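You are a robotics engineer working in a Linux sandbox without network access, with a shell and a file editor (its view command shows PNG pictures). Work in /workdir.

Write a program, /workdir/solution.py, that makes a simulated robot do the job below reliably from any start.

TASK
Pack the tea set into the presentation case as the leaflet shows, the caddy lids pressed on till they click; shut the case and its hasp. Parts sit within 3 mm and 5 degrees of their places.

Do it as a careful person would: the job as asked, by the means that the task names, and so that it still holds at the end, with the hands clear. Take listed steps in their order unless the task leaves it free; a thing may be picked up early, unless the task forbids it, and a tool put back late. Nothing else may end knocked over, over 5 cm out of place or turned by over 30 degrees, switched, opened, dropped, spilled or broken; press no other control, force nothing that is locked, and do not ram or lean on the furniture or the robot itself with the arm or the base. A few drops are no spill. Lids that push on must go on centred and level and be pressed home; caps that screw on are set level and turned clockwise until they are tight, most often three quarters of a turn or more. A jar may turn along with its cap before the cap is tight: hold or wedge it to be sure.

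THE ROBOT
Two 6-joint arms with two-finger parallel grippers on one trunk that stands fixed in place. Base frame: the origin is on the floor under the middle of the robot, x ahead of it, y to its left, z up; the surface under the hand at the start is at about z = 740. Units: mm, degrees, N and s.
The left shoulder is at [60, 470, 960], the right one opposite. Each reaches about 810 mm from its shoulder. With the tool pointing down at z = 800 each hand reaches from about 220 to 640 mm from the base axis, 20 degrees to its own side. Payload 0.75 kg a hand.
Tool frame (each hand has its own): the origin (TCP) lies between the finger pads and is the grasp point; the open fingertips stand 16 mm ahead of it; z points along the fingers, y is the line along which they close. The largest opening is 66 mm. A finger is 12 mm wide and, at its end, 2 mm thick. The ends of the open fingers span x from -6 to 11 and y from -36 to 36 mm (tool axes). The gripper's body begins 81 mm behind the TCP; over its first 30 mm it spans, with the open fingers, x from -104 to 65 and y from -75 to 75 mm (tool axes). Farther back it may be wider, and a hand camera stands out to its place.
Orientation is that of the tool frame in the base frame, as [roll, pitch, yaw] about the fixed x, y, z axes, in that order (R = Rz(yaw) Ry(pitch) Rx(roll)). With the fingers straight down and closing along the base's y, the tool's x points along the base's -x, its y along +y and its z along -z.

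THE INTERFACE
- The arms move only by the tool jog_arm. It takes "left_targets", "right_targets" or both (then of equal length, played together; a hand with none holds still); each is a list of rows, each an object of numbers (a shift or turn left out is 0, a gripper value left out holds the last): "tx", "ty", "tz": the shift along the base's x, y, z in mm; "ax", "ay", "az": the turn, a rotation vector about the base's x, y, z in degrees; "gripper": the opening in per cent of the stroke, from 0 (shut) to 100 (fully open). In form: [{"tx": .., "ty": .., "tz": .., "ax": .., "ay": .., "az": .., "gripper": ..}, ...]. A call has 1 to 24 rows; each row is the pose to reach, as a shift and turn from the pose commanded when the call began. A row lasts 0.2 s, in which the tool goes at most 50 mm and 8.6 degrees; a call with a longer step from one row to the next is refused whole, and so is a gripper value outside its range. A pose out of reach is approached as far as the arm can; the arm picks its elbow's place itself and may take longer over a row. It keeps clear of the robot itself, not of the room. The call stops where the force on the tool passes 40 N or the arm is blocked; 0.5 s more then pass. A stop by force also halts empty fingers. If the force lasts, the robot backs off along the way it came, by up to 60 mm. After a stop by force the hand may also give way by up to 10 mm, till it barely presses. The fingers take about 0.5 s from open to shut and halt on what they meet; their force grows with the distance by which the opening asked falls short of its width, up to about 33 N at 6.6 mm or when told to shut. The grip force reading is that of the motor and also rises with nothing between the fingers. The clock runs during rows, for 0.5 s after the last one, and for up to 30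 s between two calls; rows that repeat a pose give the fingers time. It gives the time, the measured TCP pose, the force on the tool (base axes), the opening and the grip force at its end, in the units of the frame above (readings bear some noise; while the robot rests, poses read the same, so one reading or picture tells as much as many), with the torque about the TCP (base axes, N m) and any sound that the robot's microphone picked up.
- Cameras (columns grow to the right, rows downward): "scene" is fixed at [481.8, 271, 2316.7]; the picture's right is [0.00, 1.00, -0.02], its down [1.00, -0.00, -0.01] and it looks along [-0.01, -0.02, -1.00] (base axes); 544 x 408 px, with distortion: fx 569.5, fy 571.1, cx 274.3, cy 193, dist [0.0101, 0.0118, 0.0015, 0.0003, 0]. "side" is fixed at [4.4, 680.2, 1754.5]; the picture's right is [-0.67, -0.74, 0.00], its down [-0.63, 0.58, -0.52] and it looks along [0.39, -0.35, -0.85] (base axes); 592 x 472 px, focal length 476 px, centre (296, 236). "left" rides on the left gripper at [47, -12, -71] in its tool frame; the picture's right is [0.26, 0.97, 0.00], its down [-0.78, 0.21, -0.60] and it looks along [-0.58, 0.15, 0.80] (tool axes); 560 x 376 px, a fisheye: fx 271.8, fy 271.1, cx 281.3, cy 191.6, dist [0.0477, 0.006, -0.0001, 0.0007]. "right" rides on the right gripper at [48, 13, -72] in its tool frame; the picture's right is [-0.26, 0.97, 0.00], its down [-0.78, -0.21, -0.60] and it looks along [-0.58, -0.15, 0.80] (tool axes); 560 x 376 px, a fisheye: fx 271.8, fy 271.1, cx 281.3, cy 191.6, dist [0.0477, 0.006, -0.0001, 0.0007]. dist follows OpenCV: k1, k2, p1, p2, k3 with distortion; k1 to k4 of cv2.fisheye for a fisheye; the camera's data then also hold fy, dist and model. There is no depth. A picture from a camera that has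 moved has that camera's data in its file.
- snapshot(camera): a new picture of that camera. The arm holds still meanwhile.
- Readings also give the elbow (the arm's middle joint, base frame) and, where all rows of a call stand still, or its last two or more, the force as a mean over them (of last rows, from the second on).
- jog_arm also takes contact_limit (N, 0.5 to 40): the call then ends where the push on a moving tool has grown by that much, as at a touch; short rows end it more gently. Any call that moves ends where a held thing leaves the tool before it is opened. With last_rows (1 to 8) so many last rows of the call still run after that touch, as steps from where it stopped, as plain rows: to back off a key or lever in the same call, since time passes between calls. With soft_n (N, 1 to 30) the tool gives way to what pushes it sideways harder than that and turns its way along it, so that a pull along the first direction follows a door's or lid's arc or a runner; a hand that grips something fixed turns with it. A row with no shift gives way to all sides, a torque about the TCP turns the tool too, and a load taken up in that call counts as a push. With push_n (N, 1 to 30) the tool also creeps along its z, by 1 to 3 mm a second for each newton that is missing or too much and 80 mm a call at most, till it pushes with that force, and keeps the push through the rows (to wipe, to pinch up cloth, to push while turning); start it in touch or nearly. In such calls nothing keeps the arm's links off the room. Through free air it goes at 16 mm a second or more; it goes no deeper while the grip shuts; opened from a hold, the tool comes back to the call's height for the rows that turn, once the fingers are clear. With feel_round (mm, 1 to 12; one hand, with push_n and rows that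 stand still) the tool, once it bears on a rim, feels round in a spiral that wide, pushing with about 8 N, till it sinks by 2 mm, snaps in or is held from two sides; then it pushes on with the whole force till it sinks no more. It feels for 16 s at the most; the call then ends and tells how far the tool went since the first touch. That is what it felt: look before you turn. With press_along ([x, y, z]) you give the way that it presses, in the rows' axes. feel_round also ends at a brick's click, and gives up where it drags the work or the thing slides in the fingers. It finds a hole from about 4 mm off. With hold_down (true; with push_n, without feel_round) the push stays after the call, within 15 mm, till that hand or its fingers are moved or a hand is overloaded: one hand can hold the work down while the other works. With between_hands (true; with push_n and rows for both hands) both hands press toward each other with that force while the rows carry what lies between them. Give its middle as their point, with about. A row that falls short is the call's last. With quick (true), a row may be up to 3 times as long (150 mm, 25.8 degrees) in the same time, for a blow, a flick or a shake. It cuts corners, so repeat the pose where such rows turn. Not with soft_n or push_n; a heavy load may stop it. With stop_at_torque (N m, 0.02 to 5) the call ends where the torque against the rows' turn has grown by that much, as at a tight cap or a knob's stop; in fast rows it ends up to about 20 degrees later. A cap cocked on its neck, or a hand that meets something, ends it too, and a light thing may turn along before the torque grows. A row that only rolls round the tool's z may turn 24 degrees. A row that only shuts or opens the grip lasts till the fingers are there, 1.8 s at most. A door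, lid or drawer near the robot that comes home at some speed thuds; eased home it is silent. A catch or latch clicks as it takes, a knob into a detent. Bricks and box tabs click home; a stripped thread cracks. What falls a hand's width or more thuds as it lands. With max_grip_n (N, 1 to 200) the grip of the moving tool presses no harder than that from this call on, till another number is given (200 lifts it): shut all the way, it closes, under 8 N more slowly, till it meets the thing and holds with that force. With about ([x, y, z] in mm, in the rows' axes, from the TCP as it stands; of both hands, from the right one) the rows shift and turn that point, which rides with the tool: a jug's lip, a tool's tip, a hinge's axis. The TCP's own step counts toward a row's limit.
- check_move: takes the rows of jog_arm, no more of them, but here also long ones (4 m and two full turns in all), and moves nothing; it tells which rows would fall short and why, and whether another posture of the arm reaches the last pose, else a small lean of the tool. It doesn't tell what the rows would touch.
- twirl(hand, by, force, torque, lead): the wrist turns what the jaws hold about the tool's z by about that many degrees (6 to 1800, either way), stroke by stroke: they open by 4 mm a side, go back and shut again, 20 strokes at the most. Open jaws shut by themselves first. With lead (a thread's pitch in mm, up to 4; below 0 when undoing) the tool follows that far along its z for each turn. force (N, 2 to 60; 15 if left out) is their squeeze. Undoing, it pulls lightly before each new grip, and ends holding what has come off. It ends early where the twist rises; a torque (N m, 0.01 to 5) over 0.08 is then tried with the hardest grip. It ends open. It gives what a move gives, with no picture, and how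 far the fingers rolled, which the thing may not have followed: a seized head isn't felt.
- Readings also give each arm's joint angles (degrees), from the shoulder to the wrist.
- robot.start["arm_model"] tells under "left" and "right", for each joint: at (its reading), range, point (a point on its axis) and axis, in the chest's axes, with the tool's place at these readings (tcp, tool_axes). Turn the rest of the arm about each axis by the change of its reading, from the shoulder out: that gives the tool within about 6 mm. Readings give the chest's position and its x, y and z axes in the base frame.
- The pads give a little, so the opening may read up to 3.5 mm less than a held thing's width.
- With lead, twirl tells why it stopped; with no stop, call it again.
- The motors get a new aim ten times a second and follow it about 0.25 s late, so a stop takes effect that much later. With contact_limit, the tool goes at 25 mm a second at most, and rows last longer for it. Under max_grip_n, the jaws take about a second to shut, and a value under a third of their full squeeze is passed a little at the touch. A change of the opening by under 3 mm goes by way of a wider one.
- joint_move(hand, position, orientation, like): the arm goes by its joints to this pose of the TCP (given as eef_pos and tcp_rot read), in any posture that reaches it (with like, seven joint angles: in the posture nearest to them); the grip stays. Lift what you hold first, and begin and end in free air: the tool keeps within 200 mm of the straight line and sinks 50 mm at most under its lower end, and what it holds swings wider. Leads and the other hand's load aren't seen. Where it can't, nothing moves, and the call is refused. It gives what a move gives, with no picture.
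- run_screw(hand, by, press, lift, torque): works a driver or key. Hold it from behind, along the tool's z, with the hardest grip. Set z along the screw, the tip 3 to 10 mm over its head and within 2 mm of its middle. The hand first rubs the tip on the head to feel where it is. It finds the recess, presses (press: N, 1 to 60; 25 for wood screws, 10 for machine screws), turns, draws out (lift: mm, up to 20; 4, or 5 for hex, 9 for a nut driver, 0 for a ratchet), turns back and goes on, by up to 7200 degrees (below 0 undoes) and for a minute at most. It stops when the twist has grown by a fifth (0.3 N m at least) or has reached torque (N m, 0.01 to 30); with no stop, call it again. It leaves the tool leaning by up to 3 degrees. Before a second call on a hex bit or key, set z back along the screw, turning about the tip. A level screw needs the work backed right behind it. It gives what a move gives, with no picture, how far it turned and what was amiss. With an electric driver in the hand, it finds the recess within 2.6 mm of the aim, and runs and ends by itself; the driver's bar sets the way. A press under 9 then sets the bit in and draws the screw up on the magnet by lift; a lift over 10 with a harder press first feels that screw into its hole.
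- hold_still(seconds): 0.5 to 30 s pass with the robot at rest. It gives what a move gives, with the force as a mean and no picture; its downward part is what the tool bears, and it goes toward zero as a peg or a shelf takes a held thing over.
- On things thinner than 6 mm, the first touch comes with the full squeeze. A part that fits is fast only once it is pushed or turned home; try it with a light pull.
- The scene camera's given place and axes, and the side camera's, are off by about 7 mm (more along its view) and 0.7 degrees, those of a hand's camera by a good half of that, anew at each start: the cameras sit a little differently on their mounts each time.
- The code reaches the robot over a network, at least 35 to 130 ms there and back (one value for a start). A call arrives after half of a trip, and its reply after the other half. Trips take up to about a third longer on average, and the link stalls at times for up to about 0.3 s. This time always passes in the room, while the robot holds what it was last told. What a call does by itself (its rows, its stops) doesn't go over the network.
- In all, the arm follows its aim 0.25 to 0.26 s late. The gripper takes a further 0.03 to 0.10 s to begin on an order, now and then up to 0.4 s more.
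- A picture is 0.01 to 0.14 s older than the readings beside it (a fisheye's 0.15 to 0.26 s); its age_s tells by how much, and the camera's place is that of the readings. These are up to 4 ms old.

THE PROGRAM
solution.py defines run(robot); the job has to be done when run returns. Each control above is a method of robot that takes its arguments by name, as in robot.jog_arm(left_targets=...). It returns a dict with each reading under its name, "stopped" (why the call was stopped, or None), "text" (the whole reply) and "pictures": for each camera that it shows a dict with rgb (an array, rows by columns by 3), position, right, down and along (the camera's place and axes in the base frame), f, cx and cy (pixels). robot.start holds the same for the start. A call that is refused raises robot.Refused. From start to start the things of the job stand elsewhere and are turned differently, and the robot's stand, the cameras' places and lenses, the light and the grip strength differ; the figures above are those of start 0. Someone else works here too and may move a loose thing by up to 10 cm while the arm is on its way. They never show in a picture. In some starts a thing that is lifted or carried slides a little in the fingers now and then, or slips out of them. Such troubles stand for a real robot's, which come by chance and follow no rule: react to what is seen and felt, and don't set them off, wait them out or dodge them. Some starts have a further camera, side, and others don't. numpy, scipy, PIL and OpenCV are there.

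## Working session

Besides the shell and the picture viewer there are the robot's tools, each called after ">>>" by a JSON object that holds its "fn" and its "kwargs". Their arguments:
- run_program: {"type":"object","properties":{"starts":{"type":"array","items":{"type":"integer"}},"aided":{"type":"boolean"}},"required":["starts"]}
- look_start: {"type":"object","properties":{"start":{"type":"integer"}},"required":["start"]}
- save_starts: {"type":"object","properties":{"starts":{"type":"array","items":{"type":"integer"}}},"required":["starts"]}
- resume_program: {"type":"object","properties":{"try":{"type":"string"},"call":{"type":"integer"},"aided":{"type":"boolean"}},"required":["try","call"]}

Start 0 reads:
time_s: 0.0
left_eef_pos: [394.5, 270.5, 1068.0]
left_tcp_rot: [179.5, -0.7, 179.9]
left_force: [0.7, 0.0, -0.6]
left_moment: [-0.04, -0.04, -0.03]
left_finger_gap: 66.1
left_finger_force: 0.1
left_joint angles: [30.9, 6.4, 0.0, 80.4, -0.1, 94.0, 30.7]
left_elbow: [142.5, 422.0, 1253.2]
right_eef_pos: [351.5, -30.8, 1006.1]
right_tcp_rot: [-179.2, -0.5, -179.8]
right_force: [-0.4, 0.9, -0.6]
right_moment: [-0.01, 0.01, -0.01]
right_finger_gap: 65.9
right_finger_force: 0.0
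right_joint angles: [56.4, 38.9, 0.0, 41.6, 0.0, 100.5, 56.2]
right_elbow: [189.3, -274.1, 1155.2]
chest position: [-0.1, -0.2, 960.0]
chest axes: [[1.0, 0.0, 0.0], [0.0, 1.0, 0.0], [0.0, 0.0, 1.0]]
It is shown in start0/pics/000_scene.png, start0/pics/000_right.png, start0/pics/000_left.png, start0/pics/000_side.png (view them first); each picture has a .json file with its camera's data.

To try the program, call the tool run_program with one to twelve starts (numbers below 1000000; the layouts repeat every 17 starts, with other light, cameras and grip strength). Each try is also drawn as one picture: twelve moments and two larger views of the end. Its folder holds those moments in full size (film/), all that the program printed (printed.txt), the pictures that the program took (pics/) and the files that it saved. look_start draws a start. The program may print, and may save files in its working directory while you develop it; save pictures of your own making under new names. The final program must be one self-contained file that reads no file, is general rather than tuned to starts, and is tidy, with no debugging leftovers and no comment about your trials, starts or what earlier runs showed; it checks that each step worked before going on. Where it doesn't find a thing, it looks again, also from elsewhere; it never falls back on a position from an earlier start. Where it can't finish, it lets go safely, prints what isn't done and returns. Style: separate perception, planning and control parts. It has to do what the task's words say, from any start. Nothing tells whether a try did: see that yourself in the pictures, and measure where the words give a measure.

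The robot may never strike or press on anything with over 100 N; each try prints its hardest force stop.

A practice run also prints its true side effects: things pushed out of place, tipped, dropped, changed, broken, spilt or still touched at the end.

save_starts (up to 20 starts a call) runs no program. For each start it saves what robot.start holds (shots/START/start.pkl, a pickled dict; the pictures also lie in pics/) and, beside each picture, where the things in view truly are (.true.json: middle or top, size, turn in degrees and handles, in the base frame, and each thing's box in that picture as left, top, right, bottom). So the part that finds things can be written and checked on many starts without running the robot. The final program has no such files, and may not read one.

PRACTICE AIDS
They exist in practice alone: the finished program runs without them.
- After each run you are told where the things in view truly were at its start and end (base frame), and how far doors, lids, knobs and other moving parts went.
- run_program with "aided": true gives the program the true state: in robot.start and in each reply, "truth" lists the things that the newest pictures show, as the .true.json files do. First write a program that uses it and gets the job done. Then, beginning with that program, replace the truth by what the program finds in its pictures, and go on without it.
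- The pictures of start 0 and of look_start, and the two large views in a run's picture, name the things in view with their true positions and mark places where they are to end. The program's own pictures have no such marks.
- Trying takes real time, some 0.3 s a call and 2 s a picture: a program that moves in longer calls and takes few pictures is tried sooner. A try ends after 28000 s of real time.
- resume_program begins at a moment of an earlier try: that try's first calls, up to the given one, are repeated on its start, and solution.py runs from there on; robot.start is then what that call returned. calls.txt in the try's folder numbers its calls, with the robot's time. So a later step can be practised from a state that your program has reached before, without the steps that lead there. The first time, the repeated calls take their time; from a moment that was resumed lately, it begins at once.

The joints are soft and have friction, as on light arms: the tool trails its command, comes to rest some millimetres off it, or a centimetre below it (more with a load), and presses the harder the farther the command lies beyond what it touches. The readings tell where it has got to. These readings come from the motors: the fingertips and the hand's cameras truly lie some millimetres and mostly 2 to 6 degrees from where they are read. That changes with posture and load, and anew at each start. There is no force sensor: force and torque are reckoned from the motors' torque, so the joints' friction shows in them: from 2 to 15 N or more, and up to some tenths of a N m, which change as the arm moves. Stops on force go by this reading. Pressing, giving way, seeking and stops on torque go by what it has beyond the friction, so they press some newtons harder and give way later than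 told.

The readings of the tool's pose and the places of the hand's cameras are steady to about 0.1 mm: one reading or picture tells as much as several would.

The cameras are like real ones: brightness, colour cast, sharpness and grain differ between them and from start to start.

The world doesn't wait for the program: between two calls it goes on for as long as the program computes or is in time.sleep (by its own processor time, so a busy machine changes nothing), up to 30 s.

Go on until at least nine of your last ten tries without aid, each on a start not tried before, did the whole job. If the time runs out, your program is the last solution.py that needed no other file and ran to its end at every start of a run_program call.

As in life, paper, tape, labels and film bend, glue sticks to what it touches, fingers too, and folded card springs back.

```bash
cd /workdir; ls -laR . | head -60; cat start0/pics/*.json; nproc; free -g; python3 -V; pip list 2>/dev/null
```

```text
.:
total 16
drwxr-xr-x  4 agent agent 4096 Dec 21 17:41 .
drwxr-xr-x 22 root  root  4096 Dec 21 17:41 ..
drwxr-xr-x  2 agent agent 4096 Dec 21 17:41 pics
drwxr-xr-x  3 agent agent 4096 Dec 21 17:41 start0

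./pics:
total 8
drwxr-xr-x 2 agent agent 4096 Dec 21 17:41 .
drwxr-xr-x 4 agent agent 4096 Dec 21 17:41 ..

./start0:
total 12
drwxr-xr-x 3 agent agent 4096 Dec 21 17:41 .
drwxr-xr-x 4 agent agent 4096 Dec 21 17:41 ..
drwxr-xr-x 2 agent agent 4096 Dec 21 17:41 pics

./start0/pics:
total 1260
drwxr-xr-x 2 agent agent   4096 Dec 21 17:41 .
drwxr-xr-x 3 agent agent   4096 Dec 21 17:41 ..
-rw-r--r-- 1 agent agent    269 Jan  1  1970 000_left.json
-rw-r--r-- 1 agent agent 302564 Jan  1  1970 000_left.png
-rw-r--r-- 1 agent agent    271 Jan  1  1970 000_right.json
-rw-r--r-- 1 agent agent 262835 Jan  1  1970 000_right.png
-rw-r--r-- 1 agent agent    271 Jan  1  1970 000_scene.json
-rw-r--r-- 1 agent agent 292764 Jan  1  1970 000_scene.png
-rw-r--r-- 1 agent agent    192 Jan  1  1970 000_side.json
-rw-r--r-- 1 agent agent 399185 Jan  1  1970 000_side.png
{"position": [347.8, 257.9, 1138.0], "right": [-0.2553, 0.9667, 0.0115], "down": [0.783, 0.1999, 0.589], "along": [0.5671, 0.1593, -0.8081], "f": 271.8, "cx": 281.3, "cy": 191.6, "fy": 271.1, "dist": [0.0477, 0.006, -0.0001, 0.0007], "model": "fisheye", "age_s": 0.179}{"position": [304.6, -18.2, 1078.1], "right": [0.252, 0.9676, -0.0162], "down": [0.7824, -0.1939, 0.5918], "along": [0.5695, -0.1618, -0.806], "f": 271.8, "cx": 281.3, "cy": 191.6, "fy": 271.1, "dist": [0.0477, 0.006, -0.0001, 0.0007], "model": "fisheye", "age_s": 0.245}{"position": [481.8, 271.0, 2316.7], "right": [0.0, 0.9997, -0.0226], "down": [1.0, -0.0002, -0.0095], "along": [-0.0095, -0.0226, -0.9997], "f": 569.5, "cx": 274.3, "cy": 193.0, "fy": 571.1, "dist": [0.0101, 0.0118, 0.0015, 0.0003, 0], "model": "radial", "age_s": 0.039}{"position": [4.4, 680.2, 1754.5], "right": [-0.6748, -0.738, 0.0], "down": [-0.6295, 0.5756, -0.522], "along": [0.3852, -0.3522,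 -0.853], "f": 476.4, "cx": 296.0, "cy": 236.0, "age_s": 0.017}2
               total        used        free      shared  buff/cache   available
Mem:               3           0           3           0           0           3
Swap:              0           0           0
Python 3.13.15
```

View /workdir/start0/pics/000_scene.png

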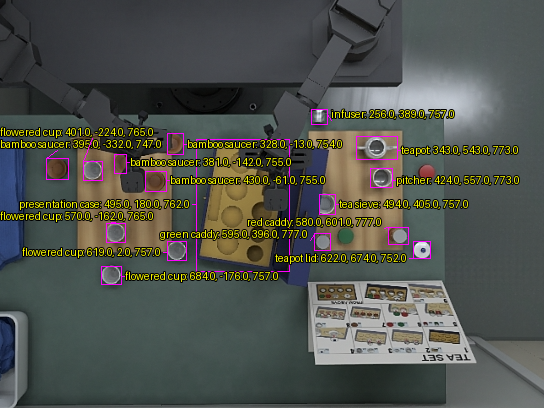

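View /workdir/start0/pics/000_right.png

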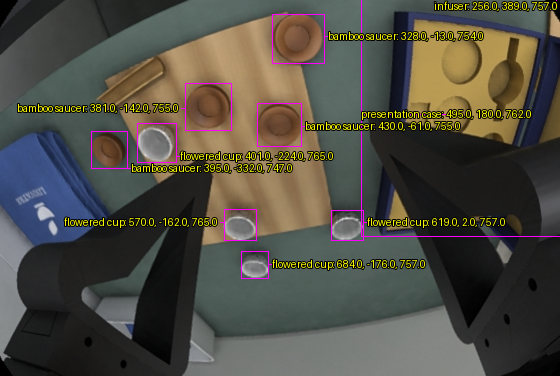

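View /workdir/start0/pics/000_left.png

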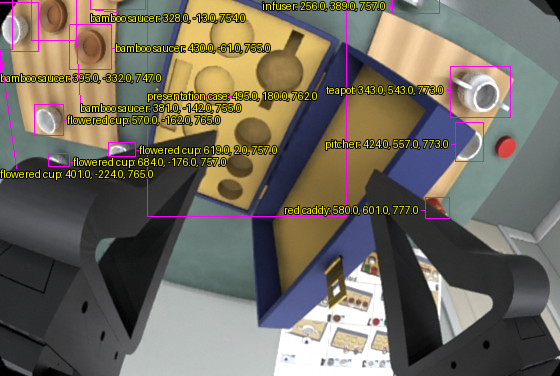

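View /workdir/start0/pics/000_side.png

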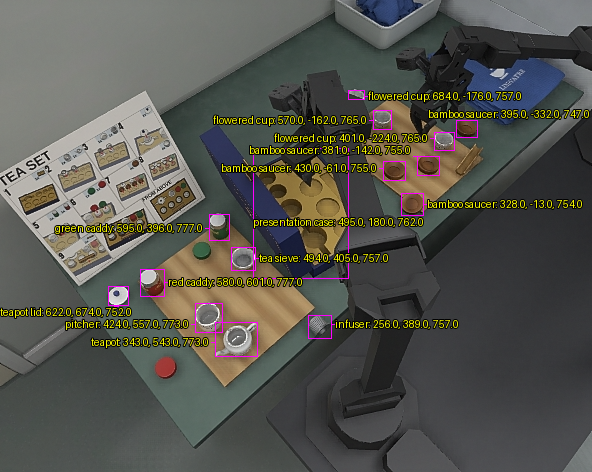

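>>> {"fn": "save_starts", "kwargs": {"starts": [0,1,2,3,4,5,6,7,8,9,10,11,12,13,14,15,16]}}

```text
shots/0: start.pkl, pics/000_scene.true.json, pics/000_right.true.json, pics/000_left.true.json, pics/000_side.true.json
shots/1: start.pkl, pics/000_scene.true.json, pics/000_right.true.json, pics/000_left.true.json, pics/000_side.true.json
shots/2: start.pkl, pics/000_scene.true.json, pics/000_right.true.json, pics/000_left.true.json, pics/000_side.true.json
shots/3: start.pkl, pics/000_scene.true.json, pics/000_right.true.json, pics/000_left.true.json, pics/000_side.true.json
shots/4: start.pkl, pics/000_scene.true.json, pics/000_right.true.json, pics/000_left.true.json, pics/000_side.true.json
shots/5: start.pkl, pics/000_scene.true.json, pics/000_right.true.json, pics/000_left.true.json, pics/000_side.true.json
shots/6: start.pkl, pics/000_scene.true.json, pics/000_right.true.json, pics/000_left.true.json, pics/000_side.true.json
shots/7: start.pkl, pics/000_scene.true.json, pics/000_right.true.json, pics/000_left.true.json, pics/000_side.true.json
shots/8: start.pkl, pics/000_scene.true.json, pics/000_right.true.json, pics/000_left.true.json, pics/000_side.true.json
shots/9: start.pkl, pics/000_scene.true.json, pics/000_right.true.json, pics/000_left.true.json, pics/000_side.true.json
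shots/10: start.pkl, pics/000_scene.true.json, pics/000_right.true.json, pics/000_left.true.json, pics/000_side.true.json
shots/11: start.pkl, pics/000_scene.true.json, pics/000_right.true.json, pics/000_left.true.json, pics/000_side.true.json
shots/12: start.pkl, pics/000_scene.true.json, pics/000_right.true.json, pics/000_left.true.json, pics/000_side.true.json
shots/13: start.pkl, pics/000_scene.true.json, pics/000_right.true.json, pics/000_left.true.json, pics/000_side.true.json
shots/14: start.pkl, pics/000_scene.true.json, pics/000_right.true.json, pics/000_left.true.json, pics/000_side.true.json
shots/15: start.pkl, pics/000_scene.true.json, pics/000_right.true.json, pics/000_left.true.json, pics/000_side.true.json
shots/16: start.pkl, pics/000_scene.true.json, pics/000_right.true.json, pics/000_left.true.json, pics/000_side.true.json
```

```bash
cd /workdir; ls -R shots | head -40; python3 -c "import numpy, scipy, cv2, PIL; print(numpy.__version__, scipy.__version__, cv2.__version__, PIL.__version__)"; python3 -c "import matplotlib" ; python3 -c "import sklearn"; python3 -c "import torch"; which gcc g++ cc
```

```text
shots:
0
1
10
11
12
13
14
15
16
2
3
4
5
6
7
8
9

shots/0:
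pics
start.pkl

shots/0/pics:
000_left.json
000_left.png
000_left.true.json
000_right.json
000_right.png
000_right.true.json
000_scene.json
000_scene.png
000_scene.true.json
000_side.json
000_side.png
000_side.true.json

shots/1:
pics
start.pkl
2.3.5 1.16.1 4.12.0 12.3.0Traceback (most recent call last):
  File "<string>", line 1, in <module>
    import matplotlib
ModuleNotFoundError: No module named 'matplotlib'
Traceback (most recent call last):
  File "<string>", line 1, in <module>
    import sklearn
ModuleNotFoundError: No module named 'sklearn'
Traceback (most recent call last):
  File "<string>", line 1, in <module>
    import torch
ModuleNotFoundError: No module named 'torch'
which: no gcc in (/usr/local/sbin:/usr/local/bin:/usr/sbin:/usr/bin:/sbin:/bin)
which: no g++ in (/usr/local/sbin:/usr/local/bin:/usr/sbin:/usr/bin:/sbin:/bin)
which: no cc in (/usr/local/sbin:/usr/local/bin:/usr/sbin:/usr/bin:/sbin:/bin)
```

```bash
cd /workdir; cat shots/0/pics/000_scene.true.json; echo; python3 -c "
import pickle
s=pickle.load(open('shots/0/start.pkl','rb'))
for k,v in s.items():
    if k=='pictures':
        for c,p in v.items(): print(c,{a:(b if a!='rgb' else b.shape) for a,b in p.items()})
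    else: print(k,repr(v))
"; ls shots/*/pics/*side.png
```

```text
{"time_s": 0.0, "things": [{"name": "presentation case", "centre": [495.0, 180.0, 762.0], "size": [326.0, 213.0, 45.0], "yaw": -9.0, "tilt": 0, "foot_top_z": [740.0, 785.0], "box": [196, 139, 289, 271]}, {"name": "teapot", "centre": [343.0, 543.0, 773.0], "size": [109.0, 60.0, 50.0], "yaw": -90.0, "tilt": 0, "foot_top_z": [748.0, 798.0], "box": [356, 136, 397, 159]}, {"name": "infuser", "centre": [256.0, 389.0, 757.0], "size": [46.0, 46.0, 33.0], "yaw": 88.0, "tilt": 91, "foot_top_z": [729.0, 785.0], "box": [311, 109, 327, 124]}, {"name": "teapot lid", "centre": [622.0, 674.0, 752.0], "size": [46.0, 46.0, 24.0], "yaw": -16.0, "tilt": 0, "foot_top_z": [740.0, 764.0], "box": [413, 241, 430, 258]}, {"name": "pitcher", "centre": [424.0, 557.0, 773.0], "size": [52.0, 52.0, 50.0], "yaw": -70.0, "tilt": 0, "foot_top_z": [748.0, 798.0], "box": [370, 168, 392, 187]}, {"name": "tea sieve", "centre": [494.0, 405.0, 757.0], "size": [56.0, 56.0, 19.0], "yaw": 65.0, "tilt": 0, "foot_top_z": [748.0, 767.0], "box": [319, 194, 335, 214]}, {"name": "red caddy", "centre": [580.0, 601.0, 777.0], "size": [42.0, 42.0, 58.0], "yaw": -177.0, "tilt": 0, "foot_top_z": [748.0, 806.0], "box": [388, 227, 408, 244]}, {"name": "green caddy", "centre": [595.0, 396.0, 777.0], "size": [42.0, 42.0, 58.0], "yaw": -166.0, "tilt": 0, "foot_top_z": [748.0, 806.0], "box": [314, 233, 330, 250]}, {"name": "bamboo saucer", "centre": [328.0, -13.0, 754.0], "size": [56.0, 56.0, 14.0], "yaw": -47.0, "tilt": 16, "foot_top_z": [737.0, 772.0], "box": [167, 133, 183, 154]}, {"name": "flowered cup", "centre": [619.0, 2.0, 757.0], "size": [50.0, 50.0, 34.0], "yaw": 177.0, "tilt": 0, "foot_top_z": [740.0, 774.0], "box": [167, 241, 186, 260]}, {"name": "bamboo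 saucer", "centre": [395.0, -332.0, 747.0], "size": [56.0, 56.0, 14.0], "yaw": -3.0, "tilt": 0, "foot_top_z": [740.0, 754.0], "box": [46, 158, 68, 179]}, {"name": "flowered cup", "centre": [570.0, -162.0, 765.0], "size": [50.0, 50.0, 34.0], "yaw": -88.0, "tilt": 0, "foot_top_z": [748.0, 782.0], "box": [106, 223, 125, 242]}, {"name": "bamboo saucer", "centre": [430.0, -61.0, 755.0], "size": [56.0, 56.0, 14.0], "yaw": -90.0, "tilt": 0, "foot_top_z": [748.0, 762.0], "box": [145, 171, 166, 191]}, {"name": "flowered cup", "centre": [401.0, -224.0, 765.0], "size": [50.0, 50.0, 34.0], "yaw": -98.0, "tilt": 0, "foot_top_z": [748.0, 782.0], "box": [83, 161, 102, 180]}, {"name": "bamboo saucer", "centre": [381.0, -142.0, 755.0], "size": [56.0, 56.0, 14.0], "yaw": -2.0, "tilt": 0, "foot_top_z": [748.0, 762.0], "box": [114, 154, 126, 173]}, {"name": "flowered cup", "centre": [684.0, -176.0, 757.0], "size": [50.0, 50.0, 34.0], "yaw": -161.0, "tilt": 0, "foot_top_z": [740.0, 774.0], "box": [101, 266, 121, 284]}]}
stopped None
text 'time_s: 0.0\nleft_eef_pos: [394.5, 270.5, 1068.0]\nleft_tcp_rot: [179.5, -0.7, 179.9]\nleft_force: [0.7, 0.0, -0.6]\nleft_moment: [-0.04, -0.04, -0.03]\nleft_finger_gap: 66.1\nleft_finger_force: 0.1\nleft_joint angles: [30.9, 6.4, 0.0, 80.4, -0.1, 94.0, 30.7]\nleft_elbow: [142.5, 422.0, 1253.2]\nright_eef_pos: [351.5, -30.8, 1006.1]\nright_tcp_rot: [-179.2, -0.5, -179.8]\nright_force: [-0.4, 0.9, -0.6]\nright_moment: [-0.01, 0.01, -0.01]\nright_finger_gap: 65.9\nright_finger_force: 0.0\nright_joint angles: [56.4, 38.9, 0.0, 41.6, 0.0, 100.5, 56.2]\nright_elbow: [189.3, -274.1, 1155.2]\nchest position: [-0.1, -0.2, 960.0]\nchest axes: [[1.0, 0.0, 0.0], [0.0, 1.0, 0.0], [0.0, 0.0, 1.0]]'
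time_s 0.0
left_eef_pos [394.5, 270.5, 1068.0]
left_tcp_rot [179.5, -0.7, 179.9]
left_force [0.7, 0.0, -0.6]
left_moment [-0.04, -0.04, -0.03]
left_finger_gap 66.1
left_finger_force 0.1
left_joint angles [30.9, 6.4, 0.0, 80.4, -0.1, 94.0, 30.7]
left_elbow [142.5, 422.0, 1253.2]
right_eef_pos [351.5, -30.8, 1006.1]
right_tcp_rot [-179.2, -0.5, -179.8]
right_force [-0.4, 0.9, -0.6]
right_moment [-0.01, 0.01, -0.01]
right_finger_gap 65.9
right_finger_force 0.0
right_joint angles [56.4, 38.9, 0.0, 41.6, 0.0, 100.5, 56.2]
right_elbow [189.3, -274.1, 1155.2]
chest position [-0.1, -0.2, 960.0]
chest axes [[1.0, 0.0, 0.0], [0.0, 1.0, 0.0], [0.0, 0.0, 1.0]]
scene {'position': array([ 481.8,  271. , 2316.7]), 'right': array([ 0.    ,  0.9997, -0.0226]), 'down': array([ 1.0e+00, -2.0e-04, -9.5e-03]), 'along': array([-0.0095, -0.0226, -0.9997]), 'f': 569.5, 'cx': 274.3, 'cy': 193.0, 'fy': 571.1, 'dist': array([0.0101, 0.0118, 0.0015, 0.0003, 0.    ]), 'model': 'radial', 'age_s': 0.039, 'rgb': (408, 544, 3)}
right {'position': array([ 304.6,  -18.2, 1078.1]), 'right': array([ 0.252 ,  0.9676, -0.0162]), 'down': array([ 0.7824, -0.1939,  0.5918]), 'along': array([ 0.5695, -0.1618, -0.806 ]), 'f': 271.8, 'cx': 281.3, 'cy': 191.6, 'fy': 271.1, 'dist': array([ 0.0477,  0.006 , -0.0001,  0.0007]), 'model': 'fisheye', 'age_s': 0.245, 'rgb': (376, 560, 3)}
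left {'position': array([ 347.8,  257.9, 1138. ]), 'right': array([-0.2553,  0.9667,  0.0115]), 'down': array([0.783 , 0.1999, 0.589 ]), 'along': array([ 0.5671,  0.1593, -0.8081]), 'f': 271.8, 'cx': 281.3, 'cy': 191.6, 'fy': 271.1, 'dist': array([ 0.0477,  0.006 , -0.0001,  0.0007]), 'model': 'fisheye', 'age_s': 0.179, 'rgb': (376, 560, 3)}
side {'position': array([   4.4,  680.2, 1754.5]), 'right': array([-0.6748, -0.738 ,  0.    ]), 'down': array([-0.6295,  0.5756, -0.522 ]), 'along': array([ 0.3852, -0.3522, -0.853 ]), 'f': 476.4, 'cx': 296.0, 'cy': 236.0, 'age_s': 0.017, 'rgb': (472, 592, 3)}
arm_model {'left': {'at': [30.85, 6.43, 0.0, 80.43, -0.06, 94.01, 30.69], 'range': [[-175.0, 175.0], [-104.0, 70.0], [0.0, 0.0], [2.0, 178.0], [-175.0, 175.0], [-105.0, 126.0], [-175.0, 175.0]], 'point': [[60.0, 470.0, -48.0], [60.0, 470.0, 0.0], [60.0, 470.0, 0.0], [139.6, 422.4, 291.4], [311.1, 320.0, 302.4], [396.8, 268.8, 307.9], [395.5, 269.7, 203.2]], 'axis': [[0.0, 0.0, -1.0], [0.5128, 0.8585, 0.0], [0.0, 0.0, 0.0], [0.5128, 0.8585, 0.0], [-0.8572, 0.512, -0.0549], [0.5128, 0.8585, 0.001], [0.0124, -0.0086, 0.9999]], 'slides': [False, False, False, False, False, False, False], 'tcp': [394.4, 270.5, 108.2], 'tool_axes': [[-0.9999, 0.002, 0.0117], [0.0021, 1.0, 0.0086], [-0.0116, 0.0086, -0.9999]]}, 'right': {'at': [56.44, 38.9, 0.0, 41.58, 0.01, 100.53, 56.23], 'range': [[-175.0, 175.0], [-104.0, 70.0], [0.0, 0.0], [2.0, 178.0], [-175.0, 175.0], [-105.0, 126.0], [-175.0, 175.0]], 'point': [[60.0, -470.0, -48.1], [60.0, -470.0, 0.0], [60.0, -470.0, 0.0], [189.7, -274.4, 196.1], [298.8, -110.0, 229.2], [353.3, -27.8, 245.7], [352.3, -29.4, 141.0]], 'axis': [[0.0, 0.0, 1.0], [-0.8333, 0.5527, 0.0], [0.0, 0.0, 0.0], [-0.8333, 0.5527, 0.0], [0.5451, 0.8219, 0.1654], [-0.8334,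 0.5527, 0.0001], [-0.0098, -0.0146, -0.9998]], 'slides': [False, False, False, False, False, False, False], 'tcp': [351.4, -30.7, 46.0], 'tool_axes': [[-1.0, -0.0028, 0.0091], [-0.003, 0.9999, -0.0146], [-0.009, -0.0146, -0.9999]]}}
shots/0/pics/000_side.png
shots/1/pics/000_side.png
shots/10/pics/000_side.png
shots/11/pics/000_side.png
shots/12/pics/000_side.png
shots/13/pics/000_side.png
shots/14/pics/000_side.png
shots/15/pics/000_side.png
shots/16/pics/000_side.png
shots/2/pics/000_side.png
shots/3/pics/000_side.png
shots/4/pics/000_side.png
shots/5/pics/000_side.png
shots/6/pics/000_side.png
shots/7/pics/000_side.png
shots/8/pics/000_side.png
shots/9/pics/000_side.png
```

```bash
cd /workdir; mkdir -p v; python3 -c "
import cv2,numpy as np
ims=[cv2.imread(f'shots/{i}/pics/000_scene.png') for i in range(17)]
print([i.shape for i in ims])
ims=[cv2.resize(i,(544,408)) for i in ims]
for k in range(2):
    s=ims[k*9:k*9+9]
    while len(s)<9: s.append(s[0]*0)
    cv2.imwrite(f'v/m{k}.png',np.vstack([np.hstack(s[r*3:r*3+3]) for r in range(3)]))
"
```

```text
[(408, 544, 3), (408, 544, 3), (408, 544, 3), (408, 544, 3), (408, 544, 3), (408, 544, 3), (408, 544, 3), (408, 544, 3), (408, 544, 3), (408, 544, 3), (408, 544, 3), (408, 544, 3), (408, 544, 3), (408, 544, 3), (408, 544, 3), (408, 544, 3), (408, 544, 3)]
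```

View /workdir/v/m0.png

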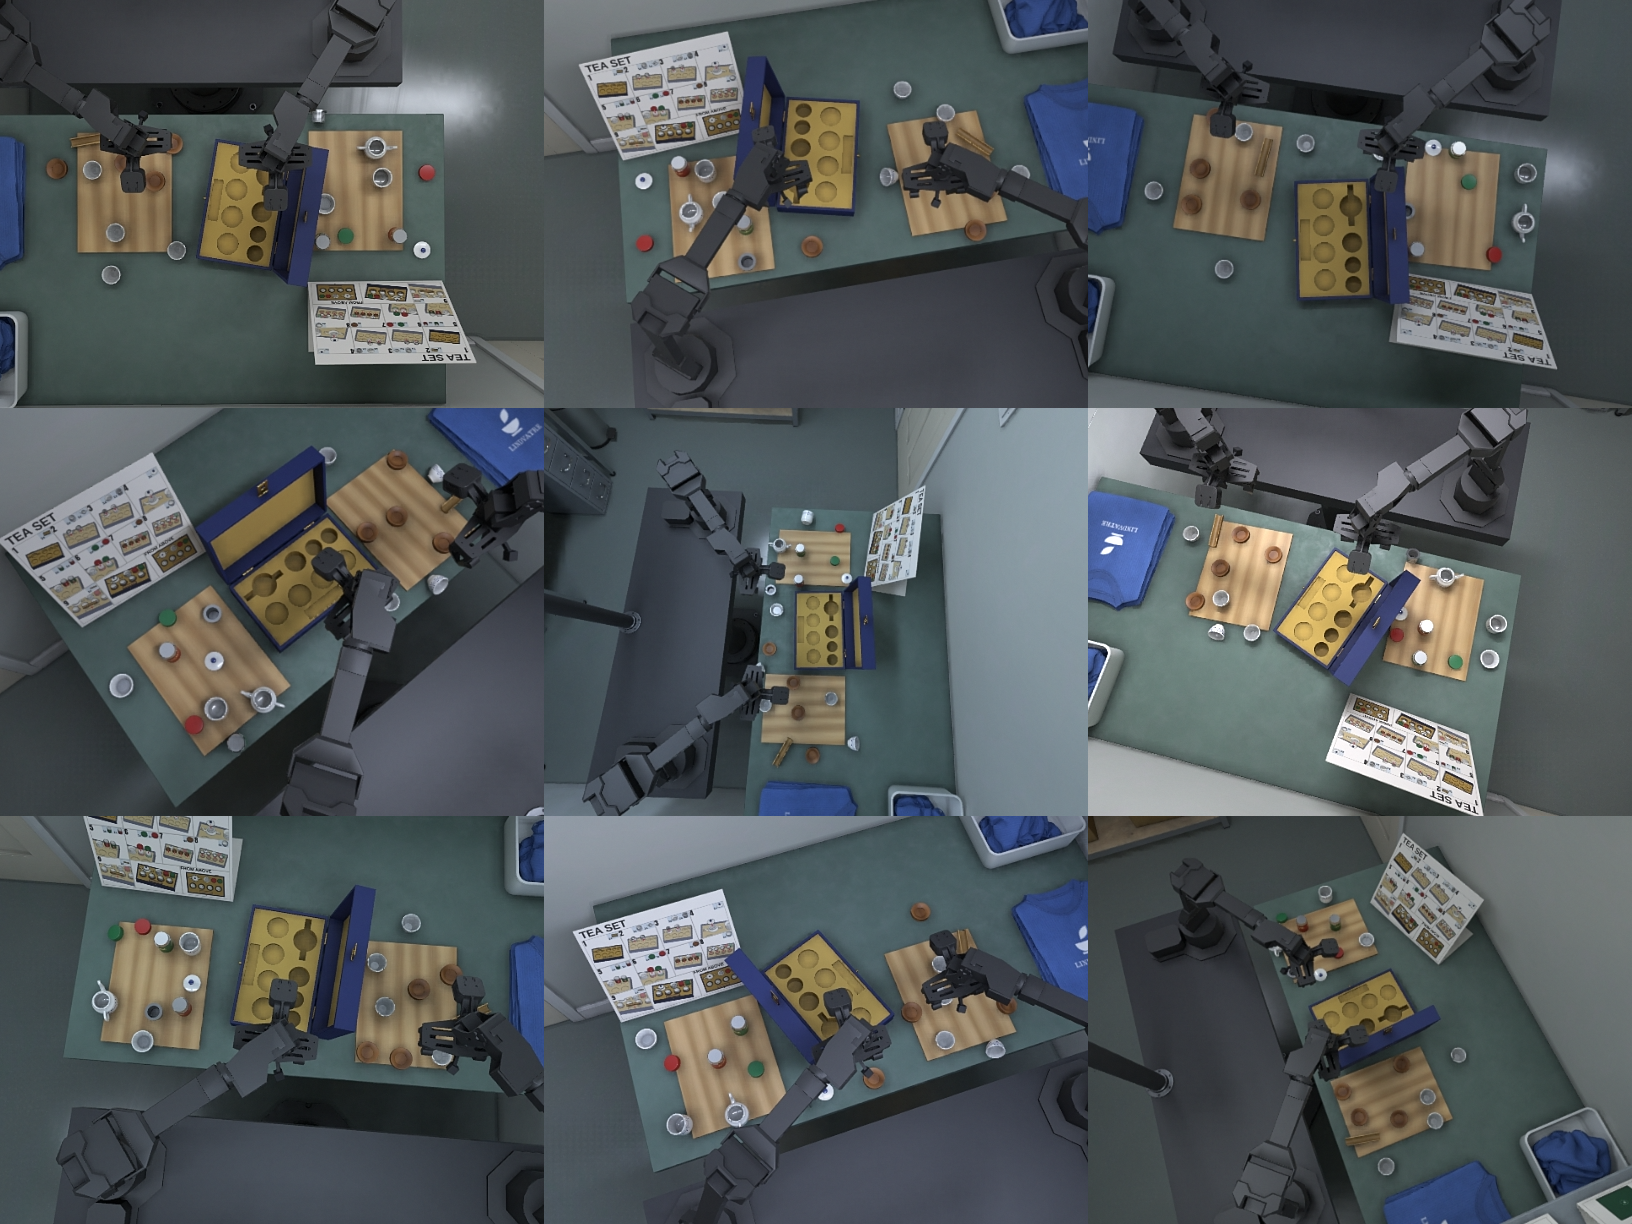

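View /workdir/v/m1.png

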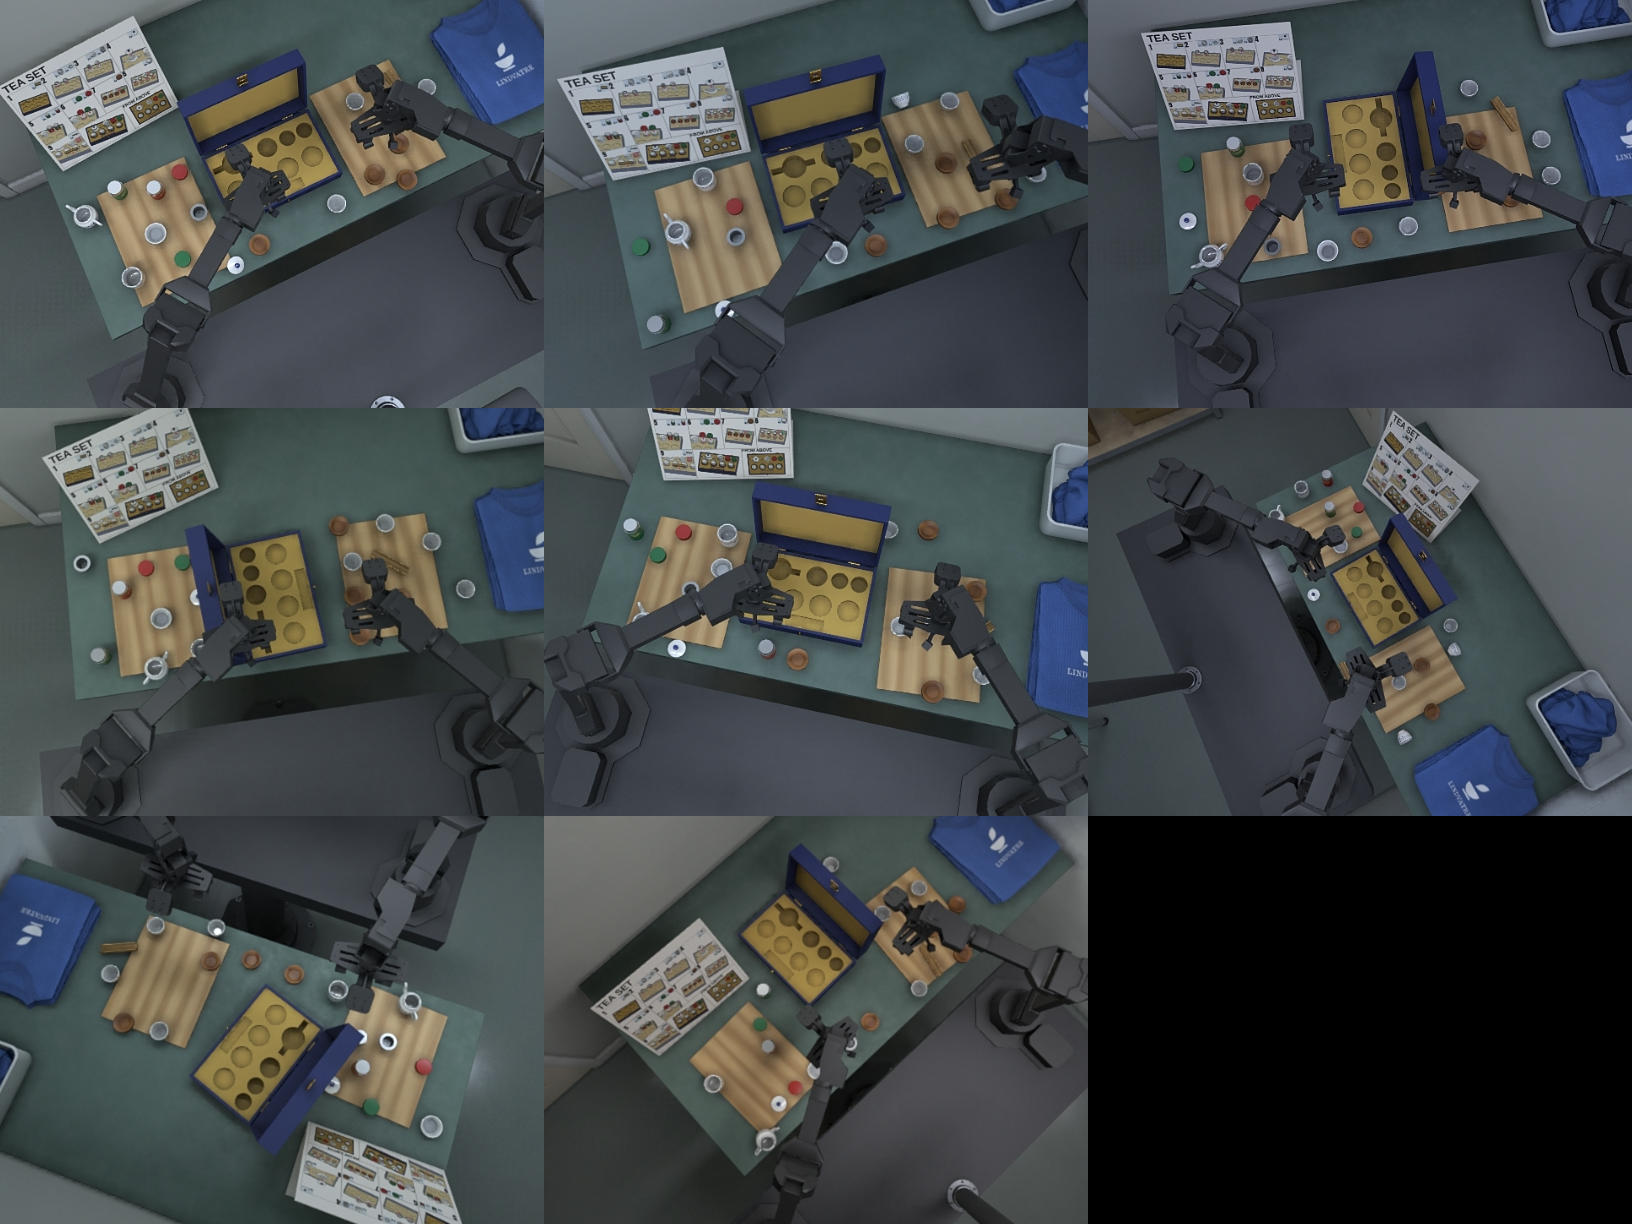

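```bash
cd /workdir; python3 -c "
import json,glob,pickle
for i in range(17):
    d={}
    for f in glob.glob(f'shots/{i}/pics/*.true.json'):
        for t in json.load(open(f))['things']:
            d[(t['name'],tuple(t['centre']))]=t
    s=pickle.load(open(f'shots/{i}/start.pkl','rb'))
    print('---',i,len(d),'scene',s['pictures']['scene']['position'],s['pictures']['scene']['f'],'side',s['pictures']['side']['position'],s['left_eef_pos'],s['right_eef_pos'])
    print('; '.join(f\"{k[0].split()[-1] if 'caddy' not in k[0] else k[0][0]+'c'} {int(t['centre'][0])},{int(t['centre'][1])},{int(t['centre'][2])} y{int(t['yaw'])}\"+(f\" T{t['tilt']}\" if t['tilt'] else '') for k,t in sorted(d.items())))
print(set(k for i in range(17) for f in glob.glob(f'shots/{i}/pics/*.true.json') for t in json.load(open(f))['things'] for k in list(t.keys())+[t['name']]))
"
```

```text
--- 0 16 scene [ 481.8  271.  2316.7] 569.5 side [   4.4  680.2 1754.5] [394.5, 270.5, 1068.0] [351.5, -30.8, 1006.1]
saucer 328,-13,754 y-47 T16; saucer 381,-142,755 y-2; saucer 395,-332,747 y-3; saucer 430,-61,755 y-90; cup 401,-224,765 y-98; cup 570,-162,765 y-88; cup 619,2,757 y177; cup 684,-176,757 y-161; gc 595,396,777 y-166; infuser 256,389,757 y88 T91; pitcher 424,557,773 y-70; case 495,180,762 y-9; rc 580,601,777 y-177; sieve 494,405,757 y65; teapot 343,543,773 y-90; lid 622,674,752 y-16
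--- 1 16 scene [ -39.1  166.  2222.4] 569.5 side [ 237.4  947.6 1417.5] [367.9, 196.6, 1024.0] [325.7, -134.9, 1019.7]
saucer 280,-289,752 y-88 T12; saucer 309,145,747 y-135; saucer 383,-342,755 y-178; saucer 429,-257,755 y161; cup 407,-441,757 y106; cup 463,-98,760 y158 T62; cup 615,-284,765 y-9; cup 711,-183,757 y-163; gc 390,310,777 y172; infuser 291,316,764 y53; pitcher 555,394,773 y172; case 555,80,762 y-13; rc 581,461,777 y5; sieve 466,360,757 y-124; teapot 444,445,773 y-3; lid 568,570,752 y3
--- 2 16 scene [ 620.4  160.6 2322.9] 557.1 side [-668.  1584.9 2290.9] [370.5, 191.9, 1002.3] [315.1, -159.8, 1072.6]
saucer 296,-313,755 y132; saucer 447,-333,755 y143; saucer 514,-177,755 y8; saucer 551,-339,755 y54; cup 330,-222,765 y-14; cup 335,-46,757 y-35; cup 529,-445,757 y-9; cup 714,-213,757 y158; gc 293,380,777 y95; infuser 483,262,764 y94; pitcher 331,576,765 y-131; case 589,69,762 y10; rc 584,303,777 y-26; sieve 322,172,749 y132; teapot 468,587,765 y-178; lid 292,313,760 y-73
--- 3 16 scene [ 265.7  308.6 1879.1] 461.3 side [ 487.3 1029.6 1852.7] [347.9, 55.5, 1013.5] [306.0, -177.2, 1093.8]
saucer 379,-334,755 y75; saucer 512,-291,755 y-178; saucer 527,-199,755 y-45; saucer 638,-409,755 y30; cup 312,-240,759 y-35 T64; cup 348,-109,757 y157; cup 535,-456,759 y0 T64; cup 765,-260,757 y16; gc 318,392,769 y156; infuser 598,255,764 y56; pitcher 406,383,773 y7; case 521,20,762 y-90; rc 586,393,777 y163; sieve 598,532,749 y171; teapot 356,286,773 y-147; lid 506,322,760 y-47
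--- 4 16 scene [ 551.3 -138.9 1972.3] 288.0 side [  52.9  557.4 1762.4] [323.1, 142.2, 1036.0] [355.3, -218.8, 1019.3]
saucer 342,-76,747 y111; saucer 452,-207,755 y177; saucer 479,-321,755 y-110; saucer 544,-474,747 y-44; cup 311,-163,759 y-117 T64; cup 348,-295,765 y-81; cup 607,-259,765 y98; cup 699,-421,759 y57 T62; gc 448,361,777 y-180; infuser 329,175,756 y-148; pitcher 468,525,765 y-10 T90; case 544,14,762 y-87; rc 450,220,777 y-176; sieve 359,91,749 y-154; teapot 355,380,773 y176; lid 659,247,760 y9
--- 5 16 scene [ 704.5  276.5 1917.7] 375.4 side [ -59.4  881.4 1969.2] [369.5, 194.4, 1028.2] [316.9, -156.7, 1052.8]
saucer 338,-236,755 y116; saucer 378,-112,755 y168; saucer 463,-264,755 y-52; saucer 587,-306,755 y145; cup 378,-387,757 y-65; cup 561,-220,765 y142; cup 640,-97,757 y77; cup 660,-206,759 y91 T64; gc 592,417,777 y-77; infuser 278,329,760 y-44 T19; pitcher 433,626,765 y110; case 502,116,762 y-21; rc 496,416,777 y72; sieve 540,628,749 y158; teapot 324,444,773 y-74; lid 467,332,760 y111
--- 6 16 scene [ 236.   123.  1962.7] 462.8 side [   8.7  906.7 1457.8] [327.2, 133.5, 1036.6] [364.3, -203.3, 1016.7]
saucer 360,-188,755 y152; saucer 369,-102,755 y-6; saucer 546,-230,755 y107; saucer 592,-314,755 y75; cup 374,-283,765 y-149; cup 487,-137,765 y10; cup 603,-112,765 y145; cup 722,-200,757 y136; gc 617,454,777 y-100; infuser 428,456,764 y-47; pitcher 616,382,773 y14; case 566,143,762 y175; rc 447,386,777 y16; sieve 351,479,757 y-91; teapot 445,588,773 y-163; lid 516,371,760 y2
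--- 7 16 scene [  31.9  229.3 2224.8] 569.5 side [-649.8 1040.2 1934.6] [280.2, 70.3, 1089.2] [365.1, -201.8, 1017.8]
saucer 294,-20,747 y-131; saucer 372,-436,754 y165 T15; saucer 432,-180,755 y-5; saucer 716,-321,747 y-174; cup 270,-354,760 y-131 T62; cup 325,-229,765 y-146; cup 441,-273,765 y95; cup 531,-303,765 y88; gc 537,277,777 y105; infuser 295,175,759 y28 T80; pitcher 333,489,769 y39 T15; case 551,23,762 y21; rc 468,358,777 y-55; sieve 587,526,749 y-126; teapot 312,347,773 y-179; lid 301,115,752 y34
--- 8 16 scene [ 302.  -466.5 2184.9] 430.3 side [-1175.3   708.5  2333.9] [333.3, 115.7, 1005.0] [304.4, -180.0, 1073.9]
saucer 319,-221,755 y-170; saucer 341,-317,755 y83; saucer 459,-369,755 y-15; saucer 537,-208,755 y59; cup 364,-487,757 y111; cup 560,-418,765 y81; cup 569,-341,765 y34; cup 725,-252,757 y93; gc 514,378,777 y132; infuser 304,240,764 y-138; pitcher 524,514,765 y-174; case 482,10,762 y-175; rc 397,419,777 y86; sieve 600,273,757 y-17; teapot 278,377,770 y-99 T16; lid 392,204,757 y-66 T30
--- 9 16 scene [  73.3  161.9 2249.2] 566.5 side [ 235.   677.2 1665.9] [346.3, 60.1, 962.1] [346.6, -233.4, 1076.3]
saucer 283,-349,753 y85 T13; saucer 299,91,747 y-158; saucer 334,-276,755 y95; saucer 383,-378,755 y16; cup 305,-141,757 y135; cup 391,-499,760 y-42 T62; cup 491,-526,757 y-1; cup 540,-321,765 y-151; gc 595,372,777 y-44; infuser 443,200,764 y-156; pitcher 359,422,773 y174; case 471,-30,762 y-90; rc 550,279,777 y-43; sieve 445,327,757 y31; teapot 570,477,765 y-144; lid 275,170,756 y-84 T25
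--- 10 16 scene [ 128.2  242.3 1918. ] 466.6 side [-347.3  995.8 2274.4] [338.0, 100.4, 1010.9] [303.0, -182.0, 1079.0]
saucer 298,22,747 y101; saucer 302,-340,755 y-174; saucer 305,-177,755 y-102; saucer 445,-233,755 y-101; cup 340,-438,757 y87; cup 515,-165,765 y-90; cup 601,-305,765 y165; cup 652,-189,759 y-27 T64; gc 285,579,769 y174; infuser 426,349,764 y-69; pitcher 597,384,773 y121; case 497,68,762 y-92; rc 298,246,774 y39 T16; sieve 312,124,749 y-102; teapot 485,483,773 y-162; lid 269,427,752 y-8
--- 11 16 scene [-1.0000e-01  1.6020e+02  2.2385e+03] 569.5 side [ 848.6 -507.1 1626.8] [358.2, 214.9, 1067.6] [337.2, -100.8, 1005.5]
saucer 311,115,747 y-151; saucer 356,-304,755 y166; saucer 422,-117,754 y125 T16; saucer 532,-246,755 y-112; cup 317,-11,757 y18; cup 392,-421,757 y49; cup 500,-420,757 y115; cup 685,-256,757 y-168; gc 613,419,777 y165; infuser 319,351,764 y148; pitcher 525,378,773 y179; case 544,66,762 y179; rc 510,276,777 y47; sieve 289,210,749 y-118; teapot 320,513,773 y-62; lid 432,573,752 y-130
--- 12 16 scene [ 193.    25.1 2282.2] 569.5 side [ 734.2  623.3 1681.3] [345.0, 69.7, 1021.9] [351.4, -225.5, 1025.2]
saucer 357,-239,755 y46; saucer 438,-368,755 y78; saucer 464,-243,755 y50; saucer 668,-234,755 y-24; cup 438,-542,757 y93; cup 555,-250,765 y137; cup 580,-474,765 y89; cup 650,-358,765 y152; gc 399,453,769 y-172; infuser 658,482,756 y-71; pitcher 376,186,773 y128; case 494,-33,762 y4; rc 568,380,777 y111; sieve 477,285,757 y-89; teapot 345,309,773 y136; lid 522,179,760 y-13
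--- 13 16 scene [  30.4  -49.  2196.9] 569.5 side [ 128.  -604.4 1567.3] [325.7, 135.3, 1026.4] [360.0, -210.9, 1022.8]
saucer 294,-288,755 y-62; saucer 306,62,747 y-72; saucer 579,-360,755 y161; saucer 732,-213,747 y-118; cup 357,-400,765 y-144; cup 437,-179,765 y-13; cup 459,-262,765 y46; cup 700,-104,757 y-117; gc 560,575,769 y66; infuser 422,374,764 y-137; pitcher 591,316,773 y-70; case 471,70,762 y-90; rc 312,143,769 y26; sieve 501,313,757 y-9; teapot 311,467,773 y-153; lid 270,375,752 y99
--- 14 16 scene [ 348.9 -196.  1910.2] 306.7 side [ -78.   386.8 1694.6] [336.6, 105.5, 1018.4] [326.7, -259.6, 1063.5]
saucer 298,-55,747 y22; saucer 327,-331,755 y77; saucer 474,-493,753 y175 T12; saucer 523,-337,755 y1; cup 343,-515,759 y157 T64; cup 417,-346,765 y160; cup 651,-343,759 y151 T64; cup 683,-260,757 y97; gc 497,354,777 y160; infuser 318,242,764 y-132; pitcher 437,485,765 y157; case 486,-34,762 y-88; rc 549,483,769 y-168; sieve 466,205,757 y142; teapot 296,421,773 y49; lid 288,86,752 y-108
--- 15 16 scene [ 738.7  316.2 1923.4] 424.1 side [ 325.2  901.3 1685.2] [413.3, 397.3, 1032.3] [347.7, -52.4, 1008.1]
saucer 373,108,747 y6; saucer 374,240,747 y64; saucer 420,-1,755 y-159; saucer 671,-163,755 y129; cup 323,-19,757 y-164; cup 379,-184,765 y-166; cup 554,-251,757 y93; cup 660,-52,765 y-87; gc 495,466,777 y64; infuser 476,544,764 y95; pitcher 386,372,765 y-11; case 622,218,762 y-19; rc 569,496,777 y-156; sieve 649,719,749 y-121; teapot 351,570,773 y34; lid 635,439,760 y-101
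--- 16 16 scene [ 310.3   71.2 2271.1] 484.8 side [-414.8  731.8 2207.1] [351.1, -4.6, 962.1] [399.2, -350.6, 1051.0]
saucer 282,-528,755 y-49; saucer 325,-162,747 y98; saucer 408,-513,755 y172; saucer 409,-631,751 y66 T9; cup 296,-341,765 y-86; cup 529,-569,765 y128; cup 548,-425,765 y-10; cup 781,-419,757 y-21; gc 621,17,769 y-68; infuser 321,-68,756 y-50; pitcher 511,318,773 y63; case 651,-146,762 y-178; rc 481,123,777 y23; sieve 329,63,757 y-134; teapot 281,314,770 y99 T20; lid 333,217,760 y6
{'name', 'red caddy', 'yaw', 'foot_top_z', 'centre', 'pitcher', 'green caddy', 'teapot lid', 'box', 'teapot', 'flowered cup', 'presentation case', 'size', 'tilt', 'bamboo saucer', 'infuser', 'tea sieve'}
```

>>> {"fn": "look_start", "kwargs": {"start": 3}}

```text
time_s: 0.0
left_eef_pos: [347.9, 55.5, 1013.5]
left_tcp_rot: [179.1, -0.6, 179.7]
left_force: [-0.1, 0.2, 0.4]
left_moment: [0.02, -0.04, -0.01]
left_finger_gap: 66.0
left_finger_force: 0.0
left_joint angles: [55.2, 32.1, 0.0, 52.0, 0.0, 97.0, 54.8]
left_elbow: [181.4, 297.2, 1182.0]
right_eef_pos: [306.0, -177.2, 1093.8]
right_tcp_rot: [-179.3, -0.5, -179.8]
right_force: [-1.0, 0.4, -0.7]
right_moment: [-0.02, 0.02, -0.04]
right_finger_gap: 66.0
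right_finger_force: 0.1
right_joint angles: [50.0, 5.5, 0.0, 76.6, 0.0, 98.7, 49.7]
right_elbow: [117.6, -402.3, 1255.3]
chest position: [0.1, -0.1, 959.9]
chest axes: [[1.0, 0.0, 0.0], [0.0, 1.0, 0.0], [0.0, 0.0, 1.0]]
pictures: runs/002_start3/pics/000_scene.png, runs/002_start3/pics/000_right.png, runs/002_start3/pics/000_left.png, runs/002_start3/pics/000_side.png
```

```bash
cd /workdir; ls -R runs; python3 -c "
import cv2,numpy as np
a=cv2.imread('shots/3/pics/000_scene.png')[30:230,0:220]
b=cv2.imread('shots/10/pics/000_scene.png')[30:200,0:220]
cv2.imwrite('v/a.png',cv2.resize(b,None,fx=6,fy=6,interpolation=cv2.INTER_CUBIC))
"
```

```text
runs:
002_start3

runs/002_start3:
pics

runs/002_start3/pics:
000_left.json
000_left.png
000_right.json
000_right.png
000_scene.json
000_scene.png
000_side.json
000_side.png
```

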